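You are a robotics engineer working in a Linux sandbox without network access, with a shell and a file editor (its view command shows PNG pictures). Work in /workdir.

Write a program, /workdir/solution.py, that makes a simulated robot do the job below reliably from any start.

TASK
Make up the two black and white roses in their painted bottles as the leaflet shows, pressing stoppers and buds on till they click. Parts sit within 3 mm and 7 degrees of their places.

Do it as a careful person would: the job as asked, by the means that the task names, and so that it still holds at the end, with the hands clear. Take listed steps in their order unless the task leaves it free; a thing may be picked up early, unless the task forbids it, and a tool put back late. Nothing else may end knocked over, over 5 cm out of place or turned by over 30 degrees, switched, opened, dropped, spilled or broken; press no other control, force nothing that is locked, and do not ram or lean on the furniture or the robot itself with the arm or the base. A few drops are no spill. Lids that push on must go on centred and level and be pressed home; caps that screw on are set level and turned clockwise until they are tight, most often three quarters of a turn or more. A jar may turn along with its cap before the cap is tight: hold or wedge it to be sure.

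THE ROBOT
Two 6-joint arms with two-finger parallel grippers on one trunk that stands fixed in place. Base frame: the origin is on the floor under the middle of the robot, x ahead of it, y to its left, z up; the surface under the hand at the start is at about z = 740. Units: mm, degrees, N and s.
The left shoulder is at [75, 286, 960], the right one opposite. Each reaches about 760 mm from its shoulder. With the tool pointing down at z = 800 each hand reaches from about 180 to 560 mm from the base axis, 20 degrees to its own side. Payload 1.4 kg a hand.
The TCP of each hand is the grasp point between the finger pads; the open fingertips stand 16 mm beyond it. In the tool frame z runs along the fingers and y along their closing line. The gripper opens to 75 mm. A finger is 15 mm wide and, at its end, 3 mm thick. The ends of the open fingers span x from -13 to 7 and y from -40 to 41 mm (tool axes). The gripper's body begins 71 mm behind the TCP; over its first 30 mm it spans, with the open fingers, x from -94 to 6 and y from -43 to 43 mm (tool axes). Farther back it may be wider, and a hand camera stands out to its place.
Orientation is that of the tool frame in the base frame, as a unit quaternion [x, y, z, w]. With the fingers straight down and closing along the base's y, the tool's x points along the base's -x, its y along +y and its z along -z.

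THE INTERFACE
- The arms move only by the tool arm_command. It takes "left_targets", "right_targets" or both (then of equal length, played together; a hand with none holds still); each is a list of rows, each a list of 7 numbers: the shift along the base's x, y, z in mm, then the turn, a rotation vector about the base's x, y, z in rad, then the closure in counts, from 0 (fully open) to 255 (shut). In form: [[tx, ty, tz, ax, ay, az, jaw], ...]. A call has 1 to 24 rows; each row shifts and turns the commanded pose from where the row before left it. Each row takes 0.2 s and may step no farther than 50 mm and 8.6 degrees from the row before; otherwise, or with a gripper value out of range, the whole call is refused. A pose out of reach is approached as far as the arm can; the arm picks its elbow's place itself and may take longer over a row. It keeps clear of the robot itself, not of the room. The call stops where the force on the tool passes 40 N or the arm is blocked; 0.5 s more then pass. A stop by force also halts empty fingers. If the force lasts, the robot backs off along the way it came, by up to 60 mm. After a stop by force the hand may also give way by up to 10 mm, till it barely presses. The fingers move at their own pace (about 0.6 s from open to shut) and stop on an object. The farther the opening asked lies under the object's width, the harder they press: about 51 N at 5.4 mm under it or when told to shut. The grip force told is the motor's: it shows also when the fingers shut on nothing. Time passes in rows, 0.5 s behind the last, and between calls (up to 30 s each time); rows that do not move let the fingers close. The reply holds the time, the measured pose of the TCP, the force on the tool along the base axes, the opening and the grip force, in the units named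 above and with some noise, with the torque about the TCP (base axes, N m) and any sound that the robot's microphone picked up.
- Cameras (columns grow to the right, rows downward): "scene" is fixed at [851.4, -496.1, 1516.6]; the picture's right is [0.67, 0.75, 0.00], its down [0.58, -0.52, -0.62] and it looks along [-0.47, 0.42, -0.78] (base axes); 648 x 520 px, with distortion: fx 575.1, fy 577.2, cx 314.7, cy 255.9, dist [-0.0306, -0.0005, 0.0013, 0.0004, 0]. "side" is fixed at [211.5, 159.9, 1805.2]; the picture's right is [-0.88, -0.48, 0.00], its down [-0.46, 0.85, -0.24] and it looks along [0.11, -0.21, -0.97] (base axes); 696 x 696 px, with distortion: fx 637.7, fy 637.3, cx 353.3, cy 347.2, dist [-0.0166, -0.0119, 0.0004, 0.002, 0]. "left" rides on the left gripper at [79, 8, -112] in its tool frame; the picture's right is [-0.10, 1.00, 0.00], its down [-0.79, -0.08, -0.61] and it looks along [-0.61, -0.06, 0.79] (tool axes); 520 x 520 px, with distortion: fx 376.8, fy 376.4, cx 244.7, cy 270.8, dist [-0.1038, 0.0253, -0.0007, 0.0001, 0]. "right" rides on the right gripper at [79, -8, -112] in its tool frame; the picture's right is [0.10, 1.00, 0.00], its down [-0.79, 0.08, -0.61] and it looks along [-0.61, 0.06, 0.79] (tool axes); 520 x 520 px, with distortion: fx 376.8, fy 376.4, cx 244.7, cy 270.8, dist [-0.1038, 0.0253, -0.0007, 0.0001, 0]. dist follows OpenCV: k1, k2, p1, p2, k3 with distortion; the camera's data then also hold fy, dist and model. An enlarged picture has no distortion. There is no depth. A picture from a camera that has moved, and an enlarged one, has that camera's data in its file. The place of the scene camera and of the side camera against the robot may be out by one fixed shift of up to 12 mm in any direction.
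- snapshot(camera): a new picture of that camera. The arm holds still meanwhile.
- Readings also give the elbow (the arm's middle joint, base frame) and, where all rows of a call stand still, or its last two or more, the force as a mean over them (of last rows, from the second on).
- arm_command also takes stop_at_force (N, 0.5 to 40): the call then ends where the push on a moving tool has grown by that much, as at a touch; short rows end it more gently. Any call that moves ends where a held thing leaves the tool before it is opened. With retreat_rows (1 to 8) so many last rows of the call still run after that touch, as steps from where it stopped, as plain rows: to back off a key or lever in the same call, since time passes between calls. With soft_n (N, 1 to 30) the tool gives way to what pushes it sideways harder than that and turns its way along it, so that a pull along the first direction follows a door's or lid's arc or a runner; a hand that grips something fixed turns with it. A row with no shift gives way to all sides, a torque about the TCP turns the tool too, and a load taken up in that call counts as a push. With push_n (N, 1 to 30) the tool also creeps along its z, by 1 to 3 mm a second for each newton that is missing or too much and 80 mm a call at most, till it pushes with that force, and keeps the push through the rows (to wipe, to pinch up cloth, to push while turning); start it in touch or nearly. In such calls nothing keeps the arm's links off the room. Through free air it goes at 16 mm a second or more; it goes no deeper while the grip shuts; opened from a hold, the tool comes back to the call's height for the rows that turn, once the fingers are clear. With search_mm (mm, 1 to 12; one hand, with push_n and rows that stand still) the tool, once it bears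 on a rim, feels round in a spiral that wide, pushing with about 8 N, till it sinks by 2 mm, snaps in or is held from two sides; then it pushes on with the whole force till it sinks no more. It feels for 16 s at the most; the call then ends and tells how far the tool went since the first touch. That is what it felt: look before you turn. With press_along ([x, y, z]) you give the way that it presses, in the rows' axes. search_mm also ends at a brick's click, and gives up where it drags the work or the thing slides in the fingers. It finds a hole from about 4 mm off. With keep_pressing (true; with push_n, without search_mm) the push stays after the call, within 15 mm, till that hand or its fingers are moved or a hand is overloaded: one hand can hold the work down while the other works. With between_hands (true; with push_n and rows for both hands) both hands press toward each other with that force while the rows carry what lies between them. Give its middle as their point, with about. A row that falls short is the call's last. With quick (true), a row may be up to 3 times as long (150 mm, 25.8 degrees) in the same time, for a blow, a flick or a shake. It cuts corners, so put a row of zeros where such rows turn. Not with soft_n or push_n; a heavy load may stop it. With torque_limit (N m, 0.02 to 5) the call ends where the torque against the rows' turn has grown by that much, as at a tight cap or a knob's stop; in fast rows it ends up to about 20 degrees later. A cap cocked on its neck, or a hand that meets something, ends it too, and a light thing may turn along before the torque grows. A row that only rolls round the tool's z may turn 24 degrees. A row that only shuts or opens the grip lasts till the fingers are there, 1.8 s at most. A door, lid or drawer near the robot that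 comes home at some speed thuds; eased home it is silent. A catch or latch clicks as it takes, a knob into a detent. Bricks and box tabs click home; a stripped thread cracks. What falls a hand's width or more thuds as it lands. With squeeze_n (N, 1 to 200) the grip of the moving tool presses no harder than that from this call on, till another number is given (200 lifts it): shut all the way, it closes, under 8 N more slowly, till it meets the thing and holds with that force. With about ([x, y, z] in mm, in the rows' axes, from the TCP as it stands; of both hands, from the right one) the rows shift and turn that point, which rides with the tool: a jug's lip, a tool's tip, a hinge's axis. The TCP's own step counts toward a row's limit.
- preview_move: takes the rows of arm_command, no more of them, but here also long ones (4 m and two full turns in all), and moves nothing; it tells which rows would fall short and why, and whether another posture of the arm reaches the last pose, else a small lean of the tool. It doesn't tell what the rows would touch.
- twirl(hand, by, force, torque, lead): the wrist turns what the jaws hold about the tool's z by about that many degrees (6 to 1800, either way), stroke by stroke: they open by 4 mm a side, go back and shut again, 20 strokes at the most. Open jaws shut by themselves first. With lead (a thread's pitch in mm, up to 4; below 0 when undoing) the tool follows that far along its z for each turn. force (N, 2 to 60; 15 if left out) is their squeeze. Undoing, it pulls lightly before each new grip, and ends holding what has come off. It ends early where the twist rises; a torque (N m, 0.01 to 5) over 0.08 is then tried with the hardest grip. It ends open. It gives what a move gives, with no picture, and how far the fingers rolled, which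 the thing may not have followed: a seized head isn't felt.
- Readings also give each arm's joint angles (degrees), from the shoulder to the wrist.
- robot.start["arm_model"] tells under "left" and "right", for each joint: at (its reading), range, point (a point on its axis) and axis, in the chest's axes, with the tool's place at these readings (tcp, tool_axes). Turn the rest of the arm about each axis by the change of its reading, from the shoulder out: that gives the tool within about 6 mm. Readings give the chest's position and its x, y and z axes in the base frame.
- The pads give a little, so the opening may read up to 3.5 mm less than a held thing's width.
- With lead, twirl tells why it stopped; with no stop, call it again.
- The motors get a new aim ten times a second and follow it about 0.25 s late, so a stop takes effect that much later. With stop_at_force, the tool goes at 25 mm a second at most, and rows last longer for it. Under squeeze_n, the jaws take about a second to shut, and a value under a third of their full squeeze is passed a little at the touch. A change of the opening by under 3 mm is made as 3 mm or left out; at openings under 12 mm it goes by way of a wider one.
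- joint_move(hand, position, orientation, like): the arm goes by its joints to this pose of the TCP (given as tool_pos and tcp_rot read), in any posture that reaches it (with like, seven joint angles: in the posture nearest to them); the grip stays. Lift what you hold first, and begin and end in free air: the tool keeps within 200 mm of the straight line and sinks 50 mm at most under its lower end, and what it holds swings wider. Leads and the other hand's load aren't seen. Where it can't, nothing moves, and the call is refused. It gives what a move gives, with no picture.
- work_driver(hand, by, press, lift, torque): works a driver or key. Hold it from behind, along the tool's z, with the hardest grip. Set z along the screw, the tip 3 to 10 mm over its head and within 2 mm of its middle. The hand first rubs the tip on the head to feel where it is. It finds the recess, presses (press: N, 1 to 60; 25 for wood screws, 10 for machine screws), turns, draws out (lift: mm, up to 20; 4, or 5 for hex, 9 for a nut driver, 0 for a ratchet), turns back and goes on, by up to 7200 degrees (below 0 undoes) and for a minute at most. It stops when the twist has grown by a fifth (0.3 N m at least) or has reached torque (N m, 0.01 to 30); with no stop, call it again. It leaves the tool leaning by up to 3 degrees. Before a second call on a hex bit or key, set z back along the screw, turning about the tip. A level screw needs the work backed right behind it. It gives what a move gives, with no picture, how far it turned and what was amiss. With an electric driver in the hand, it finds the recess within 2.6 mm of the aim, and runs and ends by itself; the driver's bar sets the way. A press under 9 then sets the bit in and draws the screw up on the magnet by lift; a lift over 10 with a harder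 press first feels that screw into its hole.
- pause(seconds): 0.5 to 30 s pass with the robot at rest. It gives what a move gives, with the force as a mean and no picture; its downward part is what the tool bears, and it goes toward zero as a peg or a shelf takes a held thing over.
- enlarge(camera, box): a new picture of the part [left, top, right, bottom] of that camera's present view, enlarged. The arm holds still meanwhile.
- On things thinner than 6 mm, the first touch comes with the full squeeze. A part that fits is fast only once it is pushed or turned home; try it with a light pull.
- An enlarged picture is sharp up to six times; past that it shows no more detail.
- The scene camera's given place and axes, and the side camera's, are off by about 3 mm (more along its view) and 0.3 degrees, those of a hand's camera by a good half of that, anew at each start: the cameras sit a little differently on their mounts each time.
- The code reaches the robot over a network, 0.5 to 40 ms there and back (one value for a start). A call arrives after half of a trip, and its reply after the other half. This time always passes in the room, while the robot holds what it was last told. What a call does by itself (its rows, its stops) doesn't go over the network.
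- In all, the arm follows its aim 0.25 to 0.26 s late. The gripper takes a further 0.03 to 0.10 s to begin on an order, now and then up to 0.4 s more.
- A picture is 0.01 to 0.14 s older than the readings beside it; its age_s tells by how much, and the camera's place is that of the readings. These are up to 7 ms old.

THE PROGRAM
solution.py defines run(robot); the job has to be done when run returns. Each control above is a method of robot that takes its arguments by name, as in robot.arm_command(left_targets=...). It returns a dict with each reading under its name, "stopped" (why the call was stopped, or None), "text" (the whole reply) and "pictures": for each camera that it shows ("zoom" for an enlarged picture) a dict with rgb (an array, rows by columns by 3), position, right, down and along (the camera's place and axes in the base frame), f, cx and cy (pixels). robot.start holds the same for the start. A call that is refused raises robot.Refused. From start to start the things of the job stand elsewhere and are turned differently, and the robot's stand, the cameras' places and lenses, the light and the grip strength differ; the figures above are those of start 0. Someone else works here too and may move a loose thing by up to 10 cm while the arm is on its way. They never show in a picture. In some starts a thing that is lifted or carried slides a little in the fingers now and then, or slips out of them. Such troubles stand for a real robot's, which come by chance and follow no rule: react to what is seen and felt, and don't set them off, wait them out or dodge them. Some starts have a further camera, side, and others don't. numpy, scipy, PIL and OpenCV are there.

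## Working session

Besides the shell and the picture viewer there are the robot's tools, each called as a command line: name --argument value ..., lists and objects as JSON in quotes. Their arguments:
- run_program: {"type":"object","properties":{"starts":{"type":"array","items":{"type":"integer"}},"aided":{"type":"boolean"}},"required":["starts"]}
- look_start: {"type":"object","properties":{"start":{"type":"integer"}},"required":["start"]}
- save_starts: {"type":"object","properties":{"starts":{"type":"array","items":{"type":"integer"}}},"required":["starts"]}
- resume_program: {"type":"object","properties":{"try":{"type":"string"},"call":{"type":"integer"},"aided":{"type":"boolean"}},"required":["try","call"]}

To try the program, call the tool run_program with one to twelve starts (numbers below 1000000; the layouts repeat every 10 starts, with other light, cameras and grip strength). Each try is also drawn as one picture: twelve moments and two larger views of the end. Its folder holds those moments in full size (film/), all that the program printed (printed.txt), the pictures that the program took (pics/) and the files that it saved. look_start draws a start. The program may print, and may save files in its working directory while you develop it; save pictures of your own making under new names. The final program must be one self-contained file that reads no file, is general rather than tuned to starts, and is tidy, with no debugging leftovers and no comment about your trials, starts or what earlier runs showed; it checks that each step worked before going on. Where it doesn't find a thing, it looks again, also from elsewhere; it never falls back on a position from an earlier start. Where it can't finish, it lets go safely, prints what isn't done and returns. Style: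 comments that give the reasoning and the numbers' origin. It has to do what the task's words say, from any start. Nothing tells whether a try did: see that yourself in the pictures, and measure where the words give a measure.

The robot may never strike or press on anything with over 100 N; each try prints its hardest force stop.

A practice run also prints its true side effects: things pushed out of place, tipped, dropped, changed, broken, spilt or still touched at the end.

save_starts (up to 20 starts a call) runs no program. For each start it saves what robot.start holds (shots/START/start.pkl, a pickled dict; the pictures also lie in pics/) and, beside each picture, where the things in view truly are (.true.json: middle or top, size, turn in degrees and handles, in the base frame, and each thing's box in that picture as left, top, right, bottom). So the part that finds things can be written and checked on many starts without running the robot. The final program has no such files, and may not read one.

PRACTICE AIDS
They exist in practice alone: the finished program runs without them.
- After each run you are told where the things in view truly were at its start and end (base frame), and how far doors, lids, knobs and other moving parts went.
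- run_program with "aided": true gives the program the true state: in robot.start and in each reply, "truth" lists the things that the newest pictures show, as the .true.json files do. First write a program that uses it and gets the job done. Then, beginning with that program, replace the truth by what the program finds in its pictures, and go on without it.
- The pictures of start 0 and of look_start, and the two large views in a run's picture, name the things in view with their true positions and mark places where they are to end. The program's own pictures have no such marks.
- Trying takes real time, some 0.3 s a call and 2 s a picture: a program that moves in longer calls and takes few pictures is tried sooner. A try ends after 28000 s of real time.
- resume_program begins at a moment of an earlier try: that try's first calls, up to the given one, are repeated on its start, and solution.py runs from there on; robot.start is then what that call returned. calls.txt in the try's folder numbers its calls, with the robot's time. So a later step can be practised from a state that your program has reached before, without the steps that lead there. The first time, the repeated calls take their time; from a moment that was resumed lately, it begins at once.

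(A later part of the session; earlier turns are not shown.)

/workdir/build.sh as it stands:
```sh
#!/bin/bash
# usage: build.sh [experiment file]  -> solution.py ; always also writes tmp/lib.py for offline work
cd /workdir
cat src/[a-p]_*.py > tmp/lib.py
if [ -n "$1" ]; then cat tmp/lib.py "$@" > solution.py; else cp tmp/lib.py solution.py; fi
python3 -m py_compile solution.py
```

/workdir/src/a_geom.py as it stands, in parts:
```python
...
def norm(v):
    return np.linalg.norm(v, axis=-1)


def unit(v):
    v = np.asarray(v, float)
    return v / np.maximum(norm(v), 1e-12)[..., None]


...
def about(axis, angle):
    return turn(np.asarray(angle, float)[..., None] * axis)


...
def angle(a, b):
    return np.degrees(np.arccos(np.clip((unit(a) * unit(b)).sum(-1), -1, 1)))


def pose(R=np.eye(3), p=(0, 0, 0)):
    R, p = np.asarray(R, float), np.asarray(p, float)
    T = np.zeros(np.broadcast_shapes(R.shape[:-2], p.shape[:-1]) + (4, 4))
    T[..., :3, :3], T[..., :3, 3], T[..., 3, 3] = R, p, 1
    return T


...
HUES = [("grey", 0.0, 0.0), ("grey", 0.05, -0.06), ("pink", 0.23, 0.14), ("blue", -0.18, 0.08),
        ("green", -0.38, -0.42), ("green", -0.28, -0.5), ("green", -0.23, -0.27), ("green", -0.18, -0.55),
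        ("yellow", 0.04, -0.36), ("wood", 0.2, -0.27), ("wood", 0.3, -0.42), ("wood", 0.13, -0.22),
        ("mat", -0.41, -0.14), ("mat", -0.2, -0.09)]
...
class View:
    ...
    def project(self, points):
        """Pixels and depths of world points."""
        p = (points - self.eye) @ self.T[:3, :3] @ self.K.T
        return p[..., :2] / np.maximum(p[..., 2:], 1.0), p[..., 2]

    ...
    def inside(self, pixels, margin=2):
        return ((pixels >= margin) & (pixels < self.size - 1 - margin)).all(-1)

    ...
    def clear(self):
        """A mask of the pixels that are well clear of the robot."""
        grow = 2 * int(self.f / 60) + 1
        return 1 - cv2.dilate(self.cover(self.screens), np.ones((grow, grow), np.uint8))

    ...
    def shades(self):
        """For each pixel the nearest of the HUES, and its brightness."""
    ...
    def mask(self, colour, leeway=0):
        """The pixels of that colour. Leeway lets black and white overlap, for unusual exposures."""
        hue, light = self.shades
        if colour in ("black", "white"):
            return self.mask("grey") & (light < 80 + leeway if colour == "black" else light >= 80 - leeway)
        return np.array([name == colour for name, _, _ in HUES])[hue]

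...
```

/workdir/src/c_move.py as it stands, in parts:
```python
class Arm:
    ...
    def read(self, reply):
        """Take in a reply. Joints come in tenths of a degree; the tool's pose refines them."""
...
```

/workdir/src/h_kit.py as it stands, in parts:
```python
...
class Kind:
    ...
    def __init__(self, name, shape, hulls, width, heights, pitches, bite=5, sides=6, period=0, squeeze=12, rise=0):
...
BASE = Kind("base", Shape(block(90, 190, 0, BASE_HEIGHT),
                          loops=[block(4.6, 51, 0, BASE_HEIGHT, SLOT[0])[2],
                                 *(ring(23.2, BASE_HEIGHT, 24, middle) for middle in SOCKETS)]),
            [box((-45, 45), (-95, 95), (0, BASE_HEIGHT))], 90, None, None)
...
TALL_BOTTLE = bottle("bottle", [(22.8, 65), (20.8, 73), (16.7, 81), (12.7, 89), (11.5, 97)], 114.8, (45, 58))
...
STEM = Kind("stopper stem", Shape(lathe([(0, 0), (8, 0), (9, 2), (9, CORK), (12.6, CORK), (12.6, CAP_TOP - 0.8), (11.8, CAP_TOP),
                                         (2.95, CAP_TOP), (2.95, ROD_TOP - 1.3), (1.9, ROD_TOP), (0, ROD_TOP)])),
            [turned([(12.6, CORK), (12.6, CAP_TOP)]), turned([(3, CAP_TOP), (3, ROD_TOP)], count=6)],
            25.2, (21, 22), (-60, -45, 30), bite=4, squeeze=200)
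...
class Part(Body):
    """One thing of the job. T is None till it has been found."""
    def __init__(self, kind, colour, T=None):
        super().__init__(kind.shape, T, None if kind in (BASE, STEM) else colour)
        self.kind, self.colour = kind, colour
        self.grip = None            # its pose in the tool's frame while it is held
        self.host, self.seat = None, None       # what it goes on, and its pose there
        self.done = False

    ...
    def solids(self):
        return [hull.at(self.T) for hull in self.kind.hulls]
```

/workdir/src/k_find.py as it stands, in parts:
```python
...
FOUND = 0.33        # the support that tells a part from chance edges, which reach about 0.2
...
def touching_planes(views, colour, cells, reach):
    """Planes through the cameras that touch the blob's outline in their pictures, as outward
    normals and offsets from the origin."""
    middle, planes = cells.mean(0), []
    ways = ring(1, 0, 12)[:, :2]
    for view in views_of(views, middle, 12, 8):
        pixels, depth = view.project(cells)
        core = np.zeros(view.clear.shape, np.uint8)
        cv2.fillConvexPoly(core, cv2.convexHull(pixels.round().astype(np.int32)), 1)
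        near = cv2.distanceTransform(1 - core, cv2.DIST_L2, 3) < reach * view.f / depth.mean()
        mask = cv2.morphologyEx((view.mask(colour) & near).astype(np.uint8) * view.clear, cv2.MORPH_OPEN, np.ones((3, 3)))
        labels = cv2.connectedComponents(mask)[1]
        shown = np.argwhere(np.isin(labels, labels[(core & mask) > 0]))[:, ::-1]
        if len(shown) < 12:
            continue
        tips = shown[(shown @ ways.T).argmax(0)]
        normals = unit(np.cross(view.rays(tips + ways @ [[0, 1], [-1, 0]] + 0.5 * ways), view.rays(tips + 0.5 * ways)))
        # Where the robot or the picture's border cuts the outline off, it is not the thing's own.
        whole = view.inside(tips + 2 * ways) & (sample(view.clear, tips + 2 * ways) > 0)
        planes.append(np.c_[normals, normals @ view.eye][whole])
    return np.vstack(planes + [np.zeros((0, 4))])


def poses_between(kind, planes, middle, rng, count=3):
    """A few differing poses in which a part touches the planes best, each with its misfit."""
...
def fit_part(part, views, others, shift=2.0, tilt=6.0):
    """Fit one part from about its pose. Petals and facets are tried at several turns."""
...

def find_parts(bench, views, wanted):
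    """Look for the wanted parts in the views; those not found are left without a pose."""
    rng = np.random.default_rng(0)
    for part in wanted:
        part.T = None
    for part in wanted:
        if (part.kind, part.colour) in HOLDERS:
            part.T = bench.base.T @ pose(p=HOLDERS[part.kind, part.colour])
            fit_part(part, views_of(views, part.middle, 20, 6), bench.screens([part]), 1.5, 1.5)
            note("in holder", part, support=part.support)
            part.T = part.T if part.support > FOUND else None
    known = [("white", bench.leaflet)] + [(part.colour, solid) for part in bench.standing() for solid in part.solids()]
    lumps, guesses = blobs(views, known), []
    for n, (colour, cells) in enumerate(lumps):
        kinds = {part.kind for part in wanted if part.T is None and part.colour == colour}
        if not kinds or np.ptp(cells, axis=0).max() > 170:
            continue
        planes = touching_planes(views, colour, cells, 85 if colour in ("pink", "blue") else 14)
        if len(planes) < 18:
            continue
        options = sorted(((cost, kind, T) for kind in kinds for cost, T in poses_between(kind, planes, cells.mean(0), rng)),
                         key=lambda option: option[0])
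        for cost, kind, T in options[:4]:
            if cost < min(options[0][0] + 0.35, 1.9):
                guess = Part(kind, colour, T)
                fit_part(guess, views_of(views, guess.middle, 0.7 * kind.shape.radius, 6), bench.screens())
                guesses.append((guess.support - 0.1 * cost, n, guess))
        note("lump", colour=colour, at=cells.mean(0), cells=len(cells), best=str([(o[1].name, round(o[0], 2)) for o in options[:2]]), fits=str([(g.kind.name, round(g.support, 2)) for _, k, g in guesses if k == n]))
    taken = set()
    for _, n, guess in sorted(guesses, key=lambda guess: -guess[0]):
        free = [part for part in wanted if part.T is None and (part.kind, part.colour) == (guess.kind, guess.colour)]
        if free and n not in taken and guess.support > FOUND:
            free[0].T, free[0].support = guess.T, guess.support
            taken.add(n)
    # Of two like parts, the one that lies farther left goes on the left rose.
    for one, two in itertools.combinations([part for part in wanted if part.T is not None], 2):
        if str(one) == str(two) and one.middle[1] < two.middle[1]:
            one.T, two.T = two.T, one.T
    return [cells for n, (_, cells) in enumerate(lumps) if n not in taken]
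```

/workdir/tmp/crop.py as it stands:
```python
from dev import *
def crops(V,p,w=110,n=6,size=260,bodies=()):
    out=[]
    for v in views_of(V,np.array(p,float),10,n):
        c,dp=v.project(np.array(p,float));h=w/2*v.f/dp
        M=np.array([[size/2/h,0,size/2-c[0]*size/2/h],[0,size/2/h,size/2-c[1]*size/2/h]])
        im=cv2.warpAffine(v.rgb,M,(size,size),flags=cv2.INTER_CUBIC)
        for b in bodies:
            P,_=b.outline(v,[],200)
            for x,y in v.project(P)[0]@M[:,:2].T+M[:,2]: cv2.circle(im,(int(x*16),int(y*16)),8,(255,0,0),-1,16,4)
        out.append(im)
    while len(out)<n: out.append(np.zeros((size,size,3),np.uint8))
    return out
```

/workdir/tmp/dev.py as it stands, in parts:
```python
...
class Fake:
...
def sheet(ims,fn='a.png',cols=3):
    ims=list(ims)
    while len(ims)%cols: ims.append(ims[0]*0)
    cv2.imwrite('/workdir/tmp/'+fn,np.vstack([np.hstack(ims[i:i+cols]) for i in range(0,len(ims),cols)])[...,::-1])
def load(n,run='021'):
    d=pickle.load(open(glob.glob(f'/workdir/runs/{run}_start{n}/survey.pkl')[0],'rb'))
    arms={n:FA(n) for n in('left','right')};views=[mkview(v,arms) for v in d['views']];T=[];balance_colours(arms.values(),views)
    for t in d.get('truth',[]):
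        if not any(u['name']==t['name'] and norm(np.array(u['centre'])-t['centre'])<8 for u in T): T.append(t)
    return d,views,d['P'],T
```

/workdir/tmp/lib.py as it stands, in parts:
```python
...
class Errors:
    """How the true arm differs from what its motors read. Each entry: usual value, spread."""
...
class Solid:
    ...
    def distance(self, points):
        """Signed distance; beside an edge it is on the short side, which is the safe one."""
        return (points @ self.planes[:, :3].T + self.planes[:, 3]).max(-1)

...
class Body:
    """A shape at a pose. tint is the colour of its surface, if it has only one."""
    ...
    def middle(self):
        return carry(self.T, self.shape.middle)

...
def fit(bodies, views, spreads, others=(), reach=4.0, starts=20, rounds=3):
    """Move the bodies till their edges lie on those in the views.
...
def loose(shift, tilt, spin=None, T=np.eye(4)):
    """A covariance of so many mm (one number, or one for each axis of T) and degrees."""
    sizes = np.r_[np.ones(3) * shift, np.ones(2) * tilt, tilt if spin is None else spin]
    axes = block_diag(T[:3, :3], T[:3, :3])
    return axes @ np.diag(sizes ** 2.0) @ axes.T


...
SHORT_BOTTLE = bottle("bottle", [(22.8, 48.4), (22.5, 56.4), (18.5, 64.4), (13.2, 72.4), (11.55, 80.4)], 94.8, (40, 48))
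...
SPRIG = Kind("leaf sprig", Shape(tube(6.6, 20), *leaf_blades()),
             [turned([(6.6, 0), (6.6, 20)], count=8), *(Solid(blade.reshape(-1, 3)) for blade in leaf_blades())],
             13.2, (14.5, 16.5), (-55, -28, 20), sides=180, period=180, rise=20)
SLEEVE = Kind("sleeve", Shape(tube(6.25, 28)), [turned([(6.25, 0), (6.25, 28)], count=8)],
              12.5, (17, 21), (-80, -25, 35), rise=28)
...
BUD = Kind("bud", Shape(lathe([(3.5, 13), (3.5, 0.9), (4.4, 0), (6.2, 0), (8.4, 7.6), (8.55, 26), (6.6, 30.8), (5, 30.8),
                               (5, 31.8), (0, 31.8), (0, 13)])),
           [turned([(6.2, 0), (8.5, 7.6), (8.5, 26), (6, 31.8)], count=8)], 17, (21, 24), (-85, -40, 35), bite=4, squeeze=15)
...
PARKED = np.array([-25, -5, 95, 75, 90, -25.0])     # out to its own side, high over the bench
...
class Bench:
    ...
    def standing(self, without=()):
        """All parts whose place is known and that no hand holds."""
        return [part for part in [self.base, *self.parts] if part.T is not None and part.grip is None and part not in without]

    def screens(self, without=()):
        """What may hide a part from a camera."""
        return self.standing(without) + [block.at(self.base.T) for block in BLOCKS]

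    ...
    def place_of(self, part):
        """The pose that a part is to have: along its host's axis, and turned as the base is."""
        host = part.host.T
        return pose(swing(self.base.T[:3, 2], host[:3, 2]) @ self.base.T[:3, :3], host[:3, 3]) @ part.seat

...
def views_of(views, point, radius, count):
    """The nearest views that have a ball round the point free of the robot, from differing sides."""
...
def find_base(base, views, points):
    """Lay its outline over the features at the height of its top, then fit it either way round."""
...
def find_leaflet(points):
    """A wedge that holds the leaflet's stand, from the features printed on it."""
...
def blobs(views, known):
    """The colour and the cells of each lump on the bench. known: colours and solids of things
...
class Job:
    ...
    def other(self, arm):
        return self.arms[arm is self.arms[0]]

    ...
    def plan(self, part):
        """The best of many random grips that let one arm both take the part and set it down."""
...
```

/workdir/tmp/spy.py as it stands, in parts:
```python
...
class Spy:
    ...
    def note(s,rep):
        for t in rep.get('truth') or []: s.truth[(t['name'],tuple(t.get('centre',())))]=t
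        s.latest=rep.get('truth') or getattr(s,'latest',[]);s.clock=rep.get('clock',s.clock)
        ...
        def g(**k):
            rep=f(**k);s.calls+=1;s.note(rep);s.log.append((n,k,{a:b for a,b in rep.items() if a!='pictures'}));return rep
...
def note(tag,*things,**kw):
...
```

View /workdir/tmp/a.png

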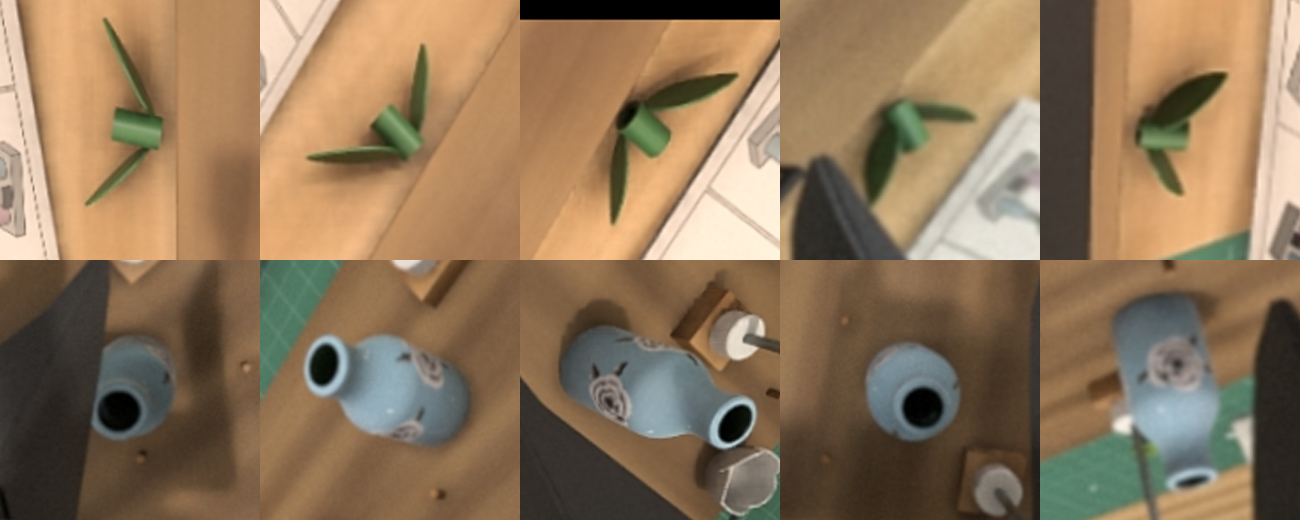

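```bash
cd /workdir/tmp && python3 - <<'E'
from crop import *
import dev; dev.note=lambda *a,**k:None
for n,c in((35,(523.4,-143.9)),(37,(522.3,-220.4)),(33,(503,-190))):
    d,V,P,T=load(n)
    for v in V: v.doubt=.4
    for tint in('blue',None):
        b=Body(SHORT_BOTTLE.shape,pose(p=[*c,749]),tint);fit([b],views_of(V,b.middle,35,6),[loose(3,3)],reach=7);print(n,tint,b.support,b.supports,b.T[:3,3])
b=Bench();find_base(b.base,V,P);b.leaflet=find_leaflet(P)
L=blobs(V,[('white',b.leaflet)])
print([(c,x.mean(0).round(),len(x)) for c,x in L if c=='green'])
p=np.array([654,152,748.]);print(b.leaflet.distance(p[None]))
for v in V:
    px,dp=v.project(p)
    if v.inside(px) and dp<750: 
        x,y=px.round().astype(int);print(v.clear[y,x],HUES[v.shades[0][y,x]][0],v.rgb[y,x],round(dp),end=' | ')
E
```

```text
35 blue 0.25962974844493164 [0.35 0.23 0.29 0.19 0.25 0.23] [ 523.64 -144.29  749.95]
35 None 0.4898516905713183 [0.51 0.42 0.54 0.43 0.54 0.5 ] [ 523.82 -144.22  749.8 ]
37 blue 0.2798915789695389 [0.22 0.27 0.4  0.32 0.25 0.23] [ 521.62 -220.85  749.2 ]
37 None 0.45178956505304957 [0.39 0.39 0.51 0.58 0.45 0.42] [ 521.62 -220.81  749.19]
33 blue 0.32054803390866876 [0.38 0.24 0.38 0.32 0.27 0.33] [ 505.34 -189.08  748.76]
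33 None 0.5000582303634075 [0.55 0.46 0.56 0.47 0.41 0.55] [ 505.28 -189.06  748.87]
[('green', array([337., -89., 757.]), 126), ('green', array([ 414., -216.,  763.]), 259), ('green', array([438., 298., 757.]), 100), ('green', array([ 476., -240.,  764.]), 51), ('green', array([539., 221., 763.]), 52), ('green', array([653., 152., 748.]), 70)]
[41.53]Traceback (most recent call last):
  File "<stdin>", line 15, in <module>
TypeError: type numpy.ndarray doesn't define __round__ method
```

```bash
cd /workdir/tmp && grep -E 'green at=.65[0-9].[0-9],15' tfa.txt | sed -E 's/np.float64//g' | cut -c1-300
```

```text
   0    0.0 lump  colour=green at=[653.4,152.3,748.5] cells=70.0 best=[('calyx', (1.26)), ('calyx', (1.26))] fits=[('calyx', (0.2)), ('calyx', (0.21)), ('calyx', (0.19)), ('sleeve', (0.17))] 
```

```bash
cd /workdir && python3 - <<'E'
s=open('src/h_kit.py').read()
s=s.replace("""        super().__init__(kind.shape, T, None if kind in (BASE, STEM) else colour)
""","""        super().__init__(kind.shape, T, None if kind in (BASE, STEM, TALL_BOTTLE, SHORT_BOTTLE) else colour)
""")
open('src/h_kit.py','w').write(s)
s=open('src/k_find.py').read()
a=s.index("    known = [(\"white\", bench.leaflet)]")
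b=s.index("    # Of two like parts")
s=s[:a]+'''    known = [("white", bench.leaflet)] + [(part.colour, solid) for part in bench.standing() for solid in part.solids()]
    lumps = blobs(views, known)
    # Thin leaves fill no cells, so for what is still missing the outline is followed farther out.
    for reach in (14, 40):
        guesses = []
        for lump in lumps:
            kinds = {part.kind for part in wanted if part.T is None and part.colour == lump[0]}
            guesses += [(guess, lump) for guess in explain(bench, views, *lump, kinds, reach, rng)]
        for guess, lump in sorted(guesses, key=lambda entry: -entry[0].support):
            free = [part for part in wanted if part.T is None and (part.kind, part.colour) == (guess.kind, guess.colour)]
            if free and guess.support > FOUND and any(lump is other for other in lumps):
                free[0].T, free[0].support = guess.T, guess.support
                lumps = [other for other in lumps if other is not lump and norm(other[1].mean(0) - guess.middle) > 0.7 * guess.shape.radius]
'''+s[b:]
s=s.replace("    return [cells for n, (_, cells) in enumerate(lumps) if n not in taken]","    return [cells for _, cells in lumps]")
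s=s.replace('''def find_parts(bench, views, wanted):''','''def explain(bench, views, colour, cells, kinds, reach, rng):
    """Parts of the given kinds that the blob might be, each fitted to the edges."""
    if not kinds or np.ptp(cells, axis=0).max() > 170:
        return []
    # The cells end below a bottle's neck.
    planes = touching_planes(views, colour, cells, 85 if colour in ("pink", "blue") else reach)
    if len(planes) < 18:
        return []
    options = sorted(((cost, kind, T) for kind in kinds for cost, T in poses_between(kind, planes, cells.mean(0), rng)),
                     key=lambda option: option[0])
    guesses = [Part(kind, colour, T) for cost, kind, T in options[:4] if cost < min(options[0][0] + 0.35, 1.5 + reach / 35)]
    for guess in guesses:
        fit_part(guess, views_of(views, guess.middle, 0.7 * guess.shape.radius, 6), bench.screens())
    note("lump", colour=colour, at=cells.mean(0), cells=len(cells), best=str([(o[1].name, round(float(o[0]), 2)) for o in options[:2]]), fits=str([(g.kind.name, round(float(g.support), 2)) for g in guesses]))
    return guesses


def find_parts(bench, views, wanted):''')
open('src/k_find.py','w').write(s)
E
./build.sh tmp/spy.py; cd tmp; (python3 tf.py 30 31 32 33 34 > tfa.txt 2>&1 & python3 tf.py 35 36 37 38 39 > tfb.txt 2>&1; wait; cat tfa.txt tfb.txt | sed -E 's/green sleeve s[0-9.]+ tilt1(7|8)[0-9] err\[[^]]*\] truetilt0;//g; s/(black|white) bud s[0-9.]+ tilt[0-9]+ at\[[^]]*\];?//g' | cut -c1-500)
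```

```text
30 20s base [-6.1   6.07 -0.13] rest 8 |  white small cup s0.42 tilt6 err[ 1.3 -0.   0.4] truetilt0;  
31 25s base [ 3.35 -0.74 -0.11] rest 12 | green leaf sprig s0.40 tilt1 err[ 0.1 -0.7 -0.7] truetilt0;  white small cup s0.40 tilt4 err[0.3 0.1 1.2] truetilt0;  
32 18s base [-19.88   1.88  -0.06] rest 7 |  white medium cup s0.43 tilt3 err[ 1.3 -0.2 -0. ] truetilt0;  
33 25s base [-1.76 -7.76 -0.13] rest 16 | white stopper stem s0.43 tilt0 at[ 575. -195.  810.]; MISSING green leaf sprig;  white large cup s0.43 tilt4 err[-0.   0.1  2.7] truetilt0; white small cup s0.48 tilt2 err[0.  0.2 3.1] truetilt0;  
34 28s base [11.31 -5.17 -0.11] rest 18 | green sleeve s0.43 tilt0 err[-0.5  0.4 -0.6] truetilt0;  
35 24s base [ 4.57  0.71 -0.17] rest 19 | green leaf sprig s0.41 tilt40 err[-0.3 -0.1 -1.1] truetilt40;  white large cup s0.44 tilt3 err[0.4 1.  2.6] truetilt0; white medium cup s0.45 tilt4 err[-0.3 -1.   2.1] truetilt0; white small cup s0.45 tilt2 err[ 0.  -0.   3.4] truetilt0;  
36 20s base [-4.52 -0.34 -0.16] rest 10 |   white medium cup s0.44 tilt4 err[-1.5 -0.4  0.7] truetilt0; white small cup s0.42 tilt3 err[-1.   0.5  1.8] truetilt0;  
37 19s base [-0.96 -4.06 -0.16] rest 6 | pink bottle s0.42 tilt0 err[-0.2 -0.3 -0.2] truetilt0; green leaf sprig s0.37 tilt1 err[-0.1 -0.3 -1.1] truetilt0;   white large cup s0.42 tilt3 err[ 0.  -0.6  2.6] truetilt0; white medium cup s0.43 tilt59 err[-0.1 -0.1 -0.3] truetilt59;  
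38 24s base [-11.92   0.43  -0.15] rest 10 |  
39 22s base [-3.15 11.28 -0.13] rest 12 |    
```

```bash
cd /workdir/tmp && python3 - <<'E'
from crop import *
import dev
d,V,P,T=load(33)
for v in V: v.doubt=.4
b=Bench();find_base(b.base,V,P);b.leaflet=find_leaflet(P)
L=blobs(V,[('white',b.leaflet)])
cells=[x for c,x in L if c=='green' and x[0,0]>640][0]
rng=np.random.default_rng(0)
for reach in (14,40):
    pl=touching_planes(V,'green',cells,reach);print(len(pl))
    o=poses_between(SPRIG,pl,cells.mean(0),rng,5)
    for c,Tt in o:
        g=Part(SPRIG,'green',Tt);fit_part(g,views_of(V,g.middle,25,6),[]);print(round(c,2),g.support,g.middle,g.T[:3,2],g.T[:3,0])
E
```

```text
   0    0.0 base  at=[473.2,37.2,748.9] support=[0.73,0.47] 
   0    0.0 leaflet  n=97.0 foot=[701.9,51.4,740.0] span=[-171.9,235.2] normal=[-86.6,-3.9,49.8] 
88
1.84 0.08911793694835148 [669.09 152.56 732.95] [-0.22  0.98  0.03] [ 0.79  0.19 -0.58]
1.9 0.07111090991601839 [670.54 152.59 735.88] [-0.39 -0.91 -0.16] [ 0.72 -0.2  -0.66]
2.09 0.06871956755357789 [672.76 149.38 735.25] [-0.7   0.26 -0.66] [ 0.67 -0.09 -0.74]
2.11 0.07541234072490298 [668.71 154.65 738.61] [-0.03 -0.95  0.31] [-0.72  0.24  0.65]
2.13 0.08726132341304114 [656.17 152.26 747.44] [0.82 0.57 0.06] [-0.45  0.58  0.68]
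88
2.13 0.10274470120361551 [672.5  150.44 733.24] [-0.51  0.67 -0.54] [ 0.79  0.12 -0.6 ]
1.98 0.10562381949065167 [669.21 152.06 733.63] [-0.27  0.95  0.18] [-0.79 -0.32  0.52]
2.06 0.06487640067791742 [668.89 154.07 737.8 ] [ 0.05 -0.96  0.28] [ 0.73 -0.15 -0.67]
1.93 0.08984959312270803 [672.68 153.35 734.51] [-0.35 -0.85 -0.4 ] [-0.84  0.1   0.53]
2.02 0.08995627767205427 [671.15 150.67 736.39] [-0.13  0.96  0.26] [-0.89 -0.23  0.39]
```

```bash
cd /workdir && python3 - <<'E'
s=open('src/k_find.py').read()
s=s.replace("""        labels = cv2.connectedComponents(mask)[1]
        shown = np.argwhere(np.isin(labels, labels[(core & mask) > 0]))[:, ::-1]
""","""        labels = cv2.connectedComponents(cv2.dilate(mask, np.ones((3, 3)), iterations=reach // 12 - 1))[1] * mask
        shown = np.argwhere(np.isin(labels, labels[(core & mask) > 0]))[:, ::-1]
""")
open('src/k_find.py','w').write(s)
E
./build.sh tmp/spy.py; cd tmp;  python3 - <<'E'
from crop import *
import dev
d,V,P,T=load(33)
for v in V: v.doubt=.4
b=Bench();find_base(b.base,V,P);b.leaflet=find_leaflet(P)
L=blobs(V,[('white',b.leaflet)])
cells=[x for c,x in L if c=='green' and x[0,0]>640][0]
rng=np.random.default_rng(0)
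for reach in (14,40):
    pl=touching_planes(V,'green',cells,reach);print(len(pl))
    o=poses_between(SPRIG,pl,cells.mean(0),rng,3)
    for c,Tt in o:
        g=Part(SPRIG,'green',Tt);fit_part(g,views_of(V,g.middle,25,6),[]);print(round(c,2),g.support,g.middle,g.T[:3,2],g.T[:3,0])
E
```

```text
   0    0.0 base  at=[473.2,37.2,748.9] support=[0.73,0.47] 
   0    0.0 leaflet  n=97.0 foot=[701.9,51.4,740.0] span=[-171.9,235.2] normal=[-86.6,-3.9,49.8] 
88
1.84 0.08911793694835148 [669.09 152.56 732.95] [-0.22  0.98  0.03] [ 0.79  0.19 -0.58]
1.9 0.07111090991601839 [670.54 152.59 735.88] [-0.39 -0.91 -0.16] [ 0.72 -0.2  -0.66]
2.09 0.06871956755357789 [672.76 149.38 735.25] [-0.7   0.26 -0.66] [ 0.67 -0.09 -0.74]
88
2.14 0.10308430939716201 [672.6  150.29 733.16] [-0.51  0.66 -0.55] [ 0.79  0.11 -0.6 ]
1.97 0.10428292388843166 [669.47 152.02 733.44] [-0.27  0.95  0.17] [-0.79 -0.32  0.52]
2.07 0.07561167232861754 [668.73 154.7  738.41] [-0.03 -0.95  0.32] [ 0.72 -0.25 -0.65]
```

```bash
cd /workdir/tmp;  python3 - <<'E'
from crop import *
import dev,copy
d,V,P,T=load(33)
p=np.array([654,152,750.]);a=crops(V,p,n=6,size=220)
for v in views_of(V,p,10,6):
    m=np.zeros_like(v.rgb)
    for c,col in (('green',(0,255,0)),('black',(60,60,60)),('white',(255,255,255)),('yellow',(255,255,0)),('wood',(150,90,30)),('mat',(0,120,120))): m[v.mask(c)]=col
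    v.rgb=m
a+=crops(V,p,n=6,size=220);sheet(a,cols=6)
E
```

```text
(no output)
```

View /workdir/tmp/a.png

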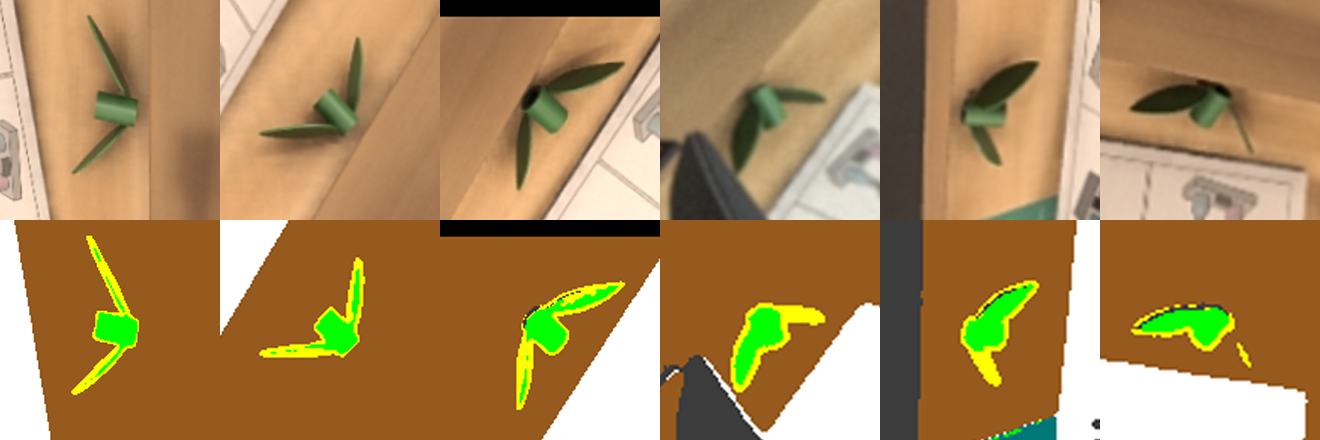

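```bash
cd /workdir && python3 - <<'E'
s=open('src/k_find.py').read()
s=s.replace("""        labels = cv2.connectedComponents(cv2.dilate(mask, np.ones((3, 3)), iterations=reach // 12 - 1))[1] * mask
""","""        labels = cv2.connectedComponents(mask)[1]
""")
s=s.replace("""        mask = cv2.morphologyEx((view.mask(colour) & near).astype(np.uint8) * view.clear, cv2.MORPH_OPEN, np.ones((3, 3)))
""","""        mask = (view.mask(colour, reach > 20) & near).astype(np.uint8) * view.clear
        mask = cv2.morphologyEx(mask, cv2.MORPH_OPEN, np.ones((3, 3)))
""")
open('src/k_find.py','w').write(s)
s=open('src/a_geom.py').read()
s=s.replace('''        """The pixels of that colour. Leeway lets black and white overlap, for unusual exposures."""''','''        """The pixels of that colour. Leeway lets black and white overlap, for unusual exposures,
        and takes in the yellow that a thin leaf gives when it is blurred with the wood."""''')
s=s.replace('''        return np.array([name == colour for name, _, _ in HUES])[hue]''','''        names = ("green", "yellow") if colour == "green" and leeway else (colour,)
        return np.array([name in names for name, _, _ in HUES])[hue]''')
open('src/a_geom.py','w').write(s)
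E
./build.sh tmp/spy.py; cd tmp; (python3 tf.py 33 31 > tfa.txt 2>&1 & python3 tf.py 35 37 > tfb.txt 2>&1; wait; cat tfa.txt tfb.txt | sed -E 's/green sleeve s[0-9.]+ tilt1(7|8)[0-9] err\[[^]]*\] truetilt0;//g; s/(black|white) bud s[0-9.]+ tilt[0-9]+ at\[[^]]*\];?//g' | cut -c1-500)
python3 - <<'E'
from dev import *
b=Bench()
for n in range(30,40):
    T=pickle.load(open(f'found{n}.pkl','rb'));print(n,'base',T[0][:2,3].round(),round(np.degrees(np.arctan2(T[0][1,0],T[0][0,0])),1))
    for p,t in zip(b.parts,T[1:]):
        if t is None: print('   none',p);continue
        p.T=t;tl=angle(t[:3,2],Z)
        if (tl>8 and not(p.kind is SLEEVE and tl>172)) or p.middle[0]>620 : print('   ',p,p.middle.round(),'tilt',round(tl),'axis heading',round(np.degrees(np.arctan2(t[1,2],t[0,2]))))
E
```

```text
33 25s base [-1.76 -7.76 -0.13] rest 14 | white stopper stem s0.43 tilt0 at[ 575. -195.  810.];  white large cup s0.43 tilt4 err[-0.   0.1  2.7] truetilt0; white small cup s0.48 tilt2 err[0.  0.2 3.1] truetilt0;  
31 28s base [ 3.35 -0.74 -0.11] rest 12 | green leaf sprig s0.40 tilt1 err[ 0.1 -0.7 -0.7] truetilt0;  white small cup s0.40 tilt4 err[0.3 0.1 1.2] truetilt0;  
35 27s base [ 4.57  0.71 -0.17] rest 19 | green leaf sprig s0.42 tilt40 err[-0.4 -0.1 -1.1] truetilt40; white large cup s0.44 tilt3 err[0.4 1.  2.6] truetilt0; white medium cup s0.45 tilt4 err[-0.3 -1.   2.1] truetilt0; white small cup s0.45 tilt2 err[ 0.  -0.   3.4] truetilt0;  
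37 22s base [-0.96 -4.06 -0.16] rest 6 | pink bottle s0.42 tilt0 err[-0.2 -0.3 -0.2] truetilt0; green leaf sprig s0.37 tilt1 err[-0.1 -0.3 -1.1] truetilt0;   white large cup s0.42 tilt3 err[ 0.  -0.6  2.6] truetilt0; white medium cup s0.43 tilt59 err[-0.1 -0.1 -0.3] truetilt59;  
30 base [419.   1.] 0.7
    pink bottle [631. 117. 792.] tilt 51 axis heading 3
    blue bottle [ 630. -251.  787.] tilt 0 axis heading -64
    white small cup [ 624. -319.  753.] tilt 6 axis heading -163
    black small cup [265.  53. 752.] tilt 59 axis heading -178
    black bud [323. 176. 757.] tilt 89 axis heading 46
    white bud [ 381. -176.  759.] tilt 95 axis heading 20
31 base [428.  -6.] -0.1
    green leaf sprig [667. 256. 753.] tilt 1 axis heading 99
    green leaf sprig [ 646. -369.  754.] tilt 1 axis heading -163
    black medium cup [276. 288. 755.] tilt 22 axis heading 180
    black bud [364. 146. 758.] tilt 92 axis heading 31
    white bud [ 382. -207.  758.] tilt 88 axis heading 153
32 base [405.  -3.] 0.4
    pink bottle [643. 207. 763.] tilt 90 axis heading -2
    blue bottle [621. -82. 778.] tilt 64 axis heading 2
    white medium cup [ 622. -378.  754.] tilt 4 axis heading 121
    black bud [377. 292. 757.] tilt 91 axis heading 116
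    white bud [ 282. -269.  759.] tilt 89 axis heading 113
33 base [473.  37.] -0.6
    pink bottle [729. 285. 798.] tilt 0 axis heading 122
    green leaf sprig [655. 150. 750.] tilt 72 axis heading -12
    black medium cup [324. 342. 755.] tilt 55 axis heading -177
    black small cup [319. 255. 752.] tilt 57 axis heading -139
    black bud [325. 129. 749.] tilt 90 axis heading 98
    white bud [ 596. -357.  750.] tilt 93 axis heading -47
34 base [436. -60.] -0.7
    black bud [336. 124. 758.] tilt 93 axis heading 12
    white bud [ 637. -351.  750.] tilt 94 axis heading -80
35 base [480.  46.] 0.1
    green leaf sprig [622. 323. 763.] tilt 0 axis heading 71
    green leaf sprig [ 617. -333.  754.] tilt 41 axis heading -114
    green sleeve [325. 273. 746.] tilt 90 axis heading -180
    green sleeve [ 632. -185.  762.] tilt 1 axis heading 168
    green calyx [ 686. -238.  745.] tilt 2 axis heading -168
    black medium cup [326. 215. 754.] tilt 44 axis heading 180
    black bud [414. 386. 758.] tilt 87 axis heading -49
    white bud [ 429. -299.  759.] tilt 96 axis heading -57
36 base [420.  -5.] 0.0
    white medium cup [ 638. -271.  754.] tilt 5 axis heading -139
    black small cup [269.  85. 754.] tilt 11 axis heading 178
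    black bud [479. 331. 757.] tilt 92 axis heading 60
    white bud [ 289. -140.  758.] tilt 94 axis heading -48
37 base [424. -59.] -0.9
    green leaf sprig [599. 221. 754.] tilt 44 axis heading 62
    green leaf sprig [ 638. -415.  753.] tilt 2 axis heading -158
    white medium cup [ 593. -272.  756.] tilt 60 axis heading 27
    black bud [375. 239. 759.] tilt 88 axis heading 85
    white bud [ 442. -378.  759.] tilt 96 axis heading 95
38 base [413.  45.] 0.1
    pink bottle [633. 163. 783.] tilt 63 axis heading -1
    green calyx [265. 129. 748.] tilt 60 axis heading 147
    white medium cup [585. -92. 755.] tilt 53 axis heading -1
    black bud [288. 378. 758.] tilt 95 axis heading 38
    white bud [322. -64. 759.] tilt 87 axis heading -57
39 base [472. -44.] 1.2
    green leaf sprig [648. 269. 753.] tilt 0 axis heading 104
    white medium cup [ 671. -383.  754.] tilt 5 axis heading -163
    black bud [344. 165. 758.] tilt 88 axis heading 142
    white bud [599. -94. 758.] tilt 92 axis heading 90
```

```bash
cd /workdir/tmp && cat > tp.py <<'E'
from dev import *
import dev; dev.note=lambda *a,**k:None
def mkjob(n):
    d,V,P,T=load(n);job=Job(Fake(d['start']))
    for a,e in zip(job.arms,d['errs']): a.errors=Errors(a.side,a.given_mount,e);a.q=PARKED.copy()
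    b=job.bench;Ts=pickle.load(open(f'found{n}.pkl','rb'))
    for p,t in zip([b.base]+b.parts,Ts): p.T=t
    b.leaflet=find_leaflet(P);b.fixed.append(b.leaflet)
    return job
if __name__=='__main__':
  for n in sys.argv[1:]:
    job=mkjob(n);b=job.bench;out=[];t=time.time()
    for p in b.parts:
        if p.kind is SLEEVE and p.T[2,2]<-.5: p.T=p.T@pose(about(X,180),28*Z)
        for flip in ((0,1) if p.kind is BUD else (0,)):
            if flip: p.T=p.T@pose(about(X,180),32*Z)
            try:
                pl=job.plan(p);out.append('%s%d/%d'%(pl.arm.name[0],np.degrees(np.arcsin(pl.grasp[2,0])),pl.drop))
            except Trouble as e: out.append('[NONE %s]'%p)
        p.T=b.place_of(p);p.done=True
    print(n,'%.0fs'%(time.time()-t),' '.join(out),flush=True)
E
(python3 tp.py 30 31 32 33 34 > tfa.txt 2>&1 & python3 tp.py 35 36 37 38 39 > tfb.txt 2>&1; wait; cat tfa.txt tfb.txt)
```

```text
30 6s l-30/0 [NONE pink bottle] r-32/0 l-45/0 r-43/0 l-32/0 r16/0 l-23/0 r-30/0 l-24/0 r-22/0 r-38/0 l-35/0 l-24/6 r-22/6 r-42/8 [NONE black small cup] l-59/4 [NONE black bud] r-83/2 l-73/4
31 7s [NONE black name plate] l-25/0 r-24/0 l-44/0 r-44/0 l-39/0 r-33/0 l-26/0 r-23/0 l-25/0 r-20/0 r-37/0 l-36/0 r-52/6 r-24/6 r-36/8 r-29/8 l-82/2 [NONE black bud] [NONE white bud] r-73/4
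32 6s r-28/0 [NONE pink bottle] [NONE blue bottle] l-44/0 r-44/0 l-30/0 [NONE green leaf sprig] l-24/0 r-25/0 l-21/0 r-17/0 r-36/0 l-30/0 l-23/6 r-26/6 l-26/8 r-20/8 l-72/4 l-61/4 r-61/4 r-62/4
33 6s l-39/0 l-51/0 r-24/0 l-44/0 r-44/0 [NONE green leaf sprig] r-49/0 l-30/0 r-32/0 l-28/0 r-31/0 r-49/0 l-37/0 [NONE black medium cup] r-40/6 l-30/8 l-39/10 [NONE black bud] [NONE black bud] [NONE white bud] [NONE white bud]
34 7s r-25/0 l-24/0 r-24/0 l-44/0 r-44/0 [NONE green leaf sprig] r-35/0 r-31/0 r-24/0 l-35/0 r-16/0 r-32/0 l-45/0 r-34/6 r-19/6 r-30/8 r-41/8 l-83/2 [NONE black bud] [NONE white bud] r-78/4
35 6s [NONE black name plate] l-31/0 r-25/0 l-44/0 r-43/0 [NONE green leaf sprig] r-54/0 [NONE green sleeve] r-35/0 l-31/0 r-37/0 l-31/0 r-36/0 r-54/6 r-36/6 l-31/8 l-42/8 l-61/4 l-58/6 r-65/4 r-67/4
36 7s r-30/0 l-25/0 r-24/0 l-44/0 r-43/0 l-37/0 r-30/0 l-26/0 r-26/0 l-25/0 r-19/0 r-36/0 r-28/0 l-29/6 r-26/6 r-36/8 r-23/8 l-78/4 l-60/4 r-69/4 r-77/2
37 7s r-24/0 l-33/0 r-25/0 l-44/0 r-43/0 l-45/0 r-33/0 l-32/0 r-24/0 r-28/0 r-16/0 r-32/0 l-43/0 l-34/6 r-72/6 r-29/8 r-19/8 l-49/4 l-75/4 [NONE white bud] [NONE white bud]
38 6s l-24/0 [NONE pink bottle] r-25/0 l-44/0 r-43/0 l-33/0 [NONE green leaf sprig] l-25/0 r-26/0 [NONE green calyx] r-26/0 r-43/0 l-28/0 l-20/6 [NONE white medium cup] r-42/8 l-27/8 l-62/4 [NONE black bud] r-70/4 r-61/4
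39 6s r-39/0 l-29/0 r-24/0 l-45/0 r-44/0 l-47/0 r-48/0 l-37/0 r-26/0 l-36/0 r-26/0 l-36/0 l-46/0 l-37/6 r-37/6 r-40/8 r-34/8 [NONE black bud] l-83/4 [NONE white bud] r-80/4
```

```bash
cd /workdir/tmp
python3 - <<'E'
from crop import *
d,V,P,T=load(36);print(d['start']['arm_model']['left']['range'])
p=np.array([540,-5,775.]);vs=[v for v in V if v in views_of(V,p,15,40)]
a=[]
for side in(-1,1):
    w=sorted(vs,key=lambda v:-side*unit(v.eye-p)[0])[:3]
    for v in w: a+=crops([v],p,90,n=1,size=240);print(unit(v.eye-p))
sheet([(255*(x/255)**.6).astype(np.uint8) for x in a],cols=6)
E
```

```text
[[-148.0, 173.0], [-88.0, 118.0], [0.0, 0.0], [2.0, 175.0], [-88.0, 88.0], [2.0, 178.0], [-118.0, 118.0]]
[-0.89  0.05  0.45]
[-0.82  0.32  0.47]
[-0.77 -0.22  0.6 ]
[0.1  0.74 0.67]
[-0.12 -0.18  0.97]
[-0.25  0.37  0.9 ]
```

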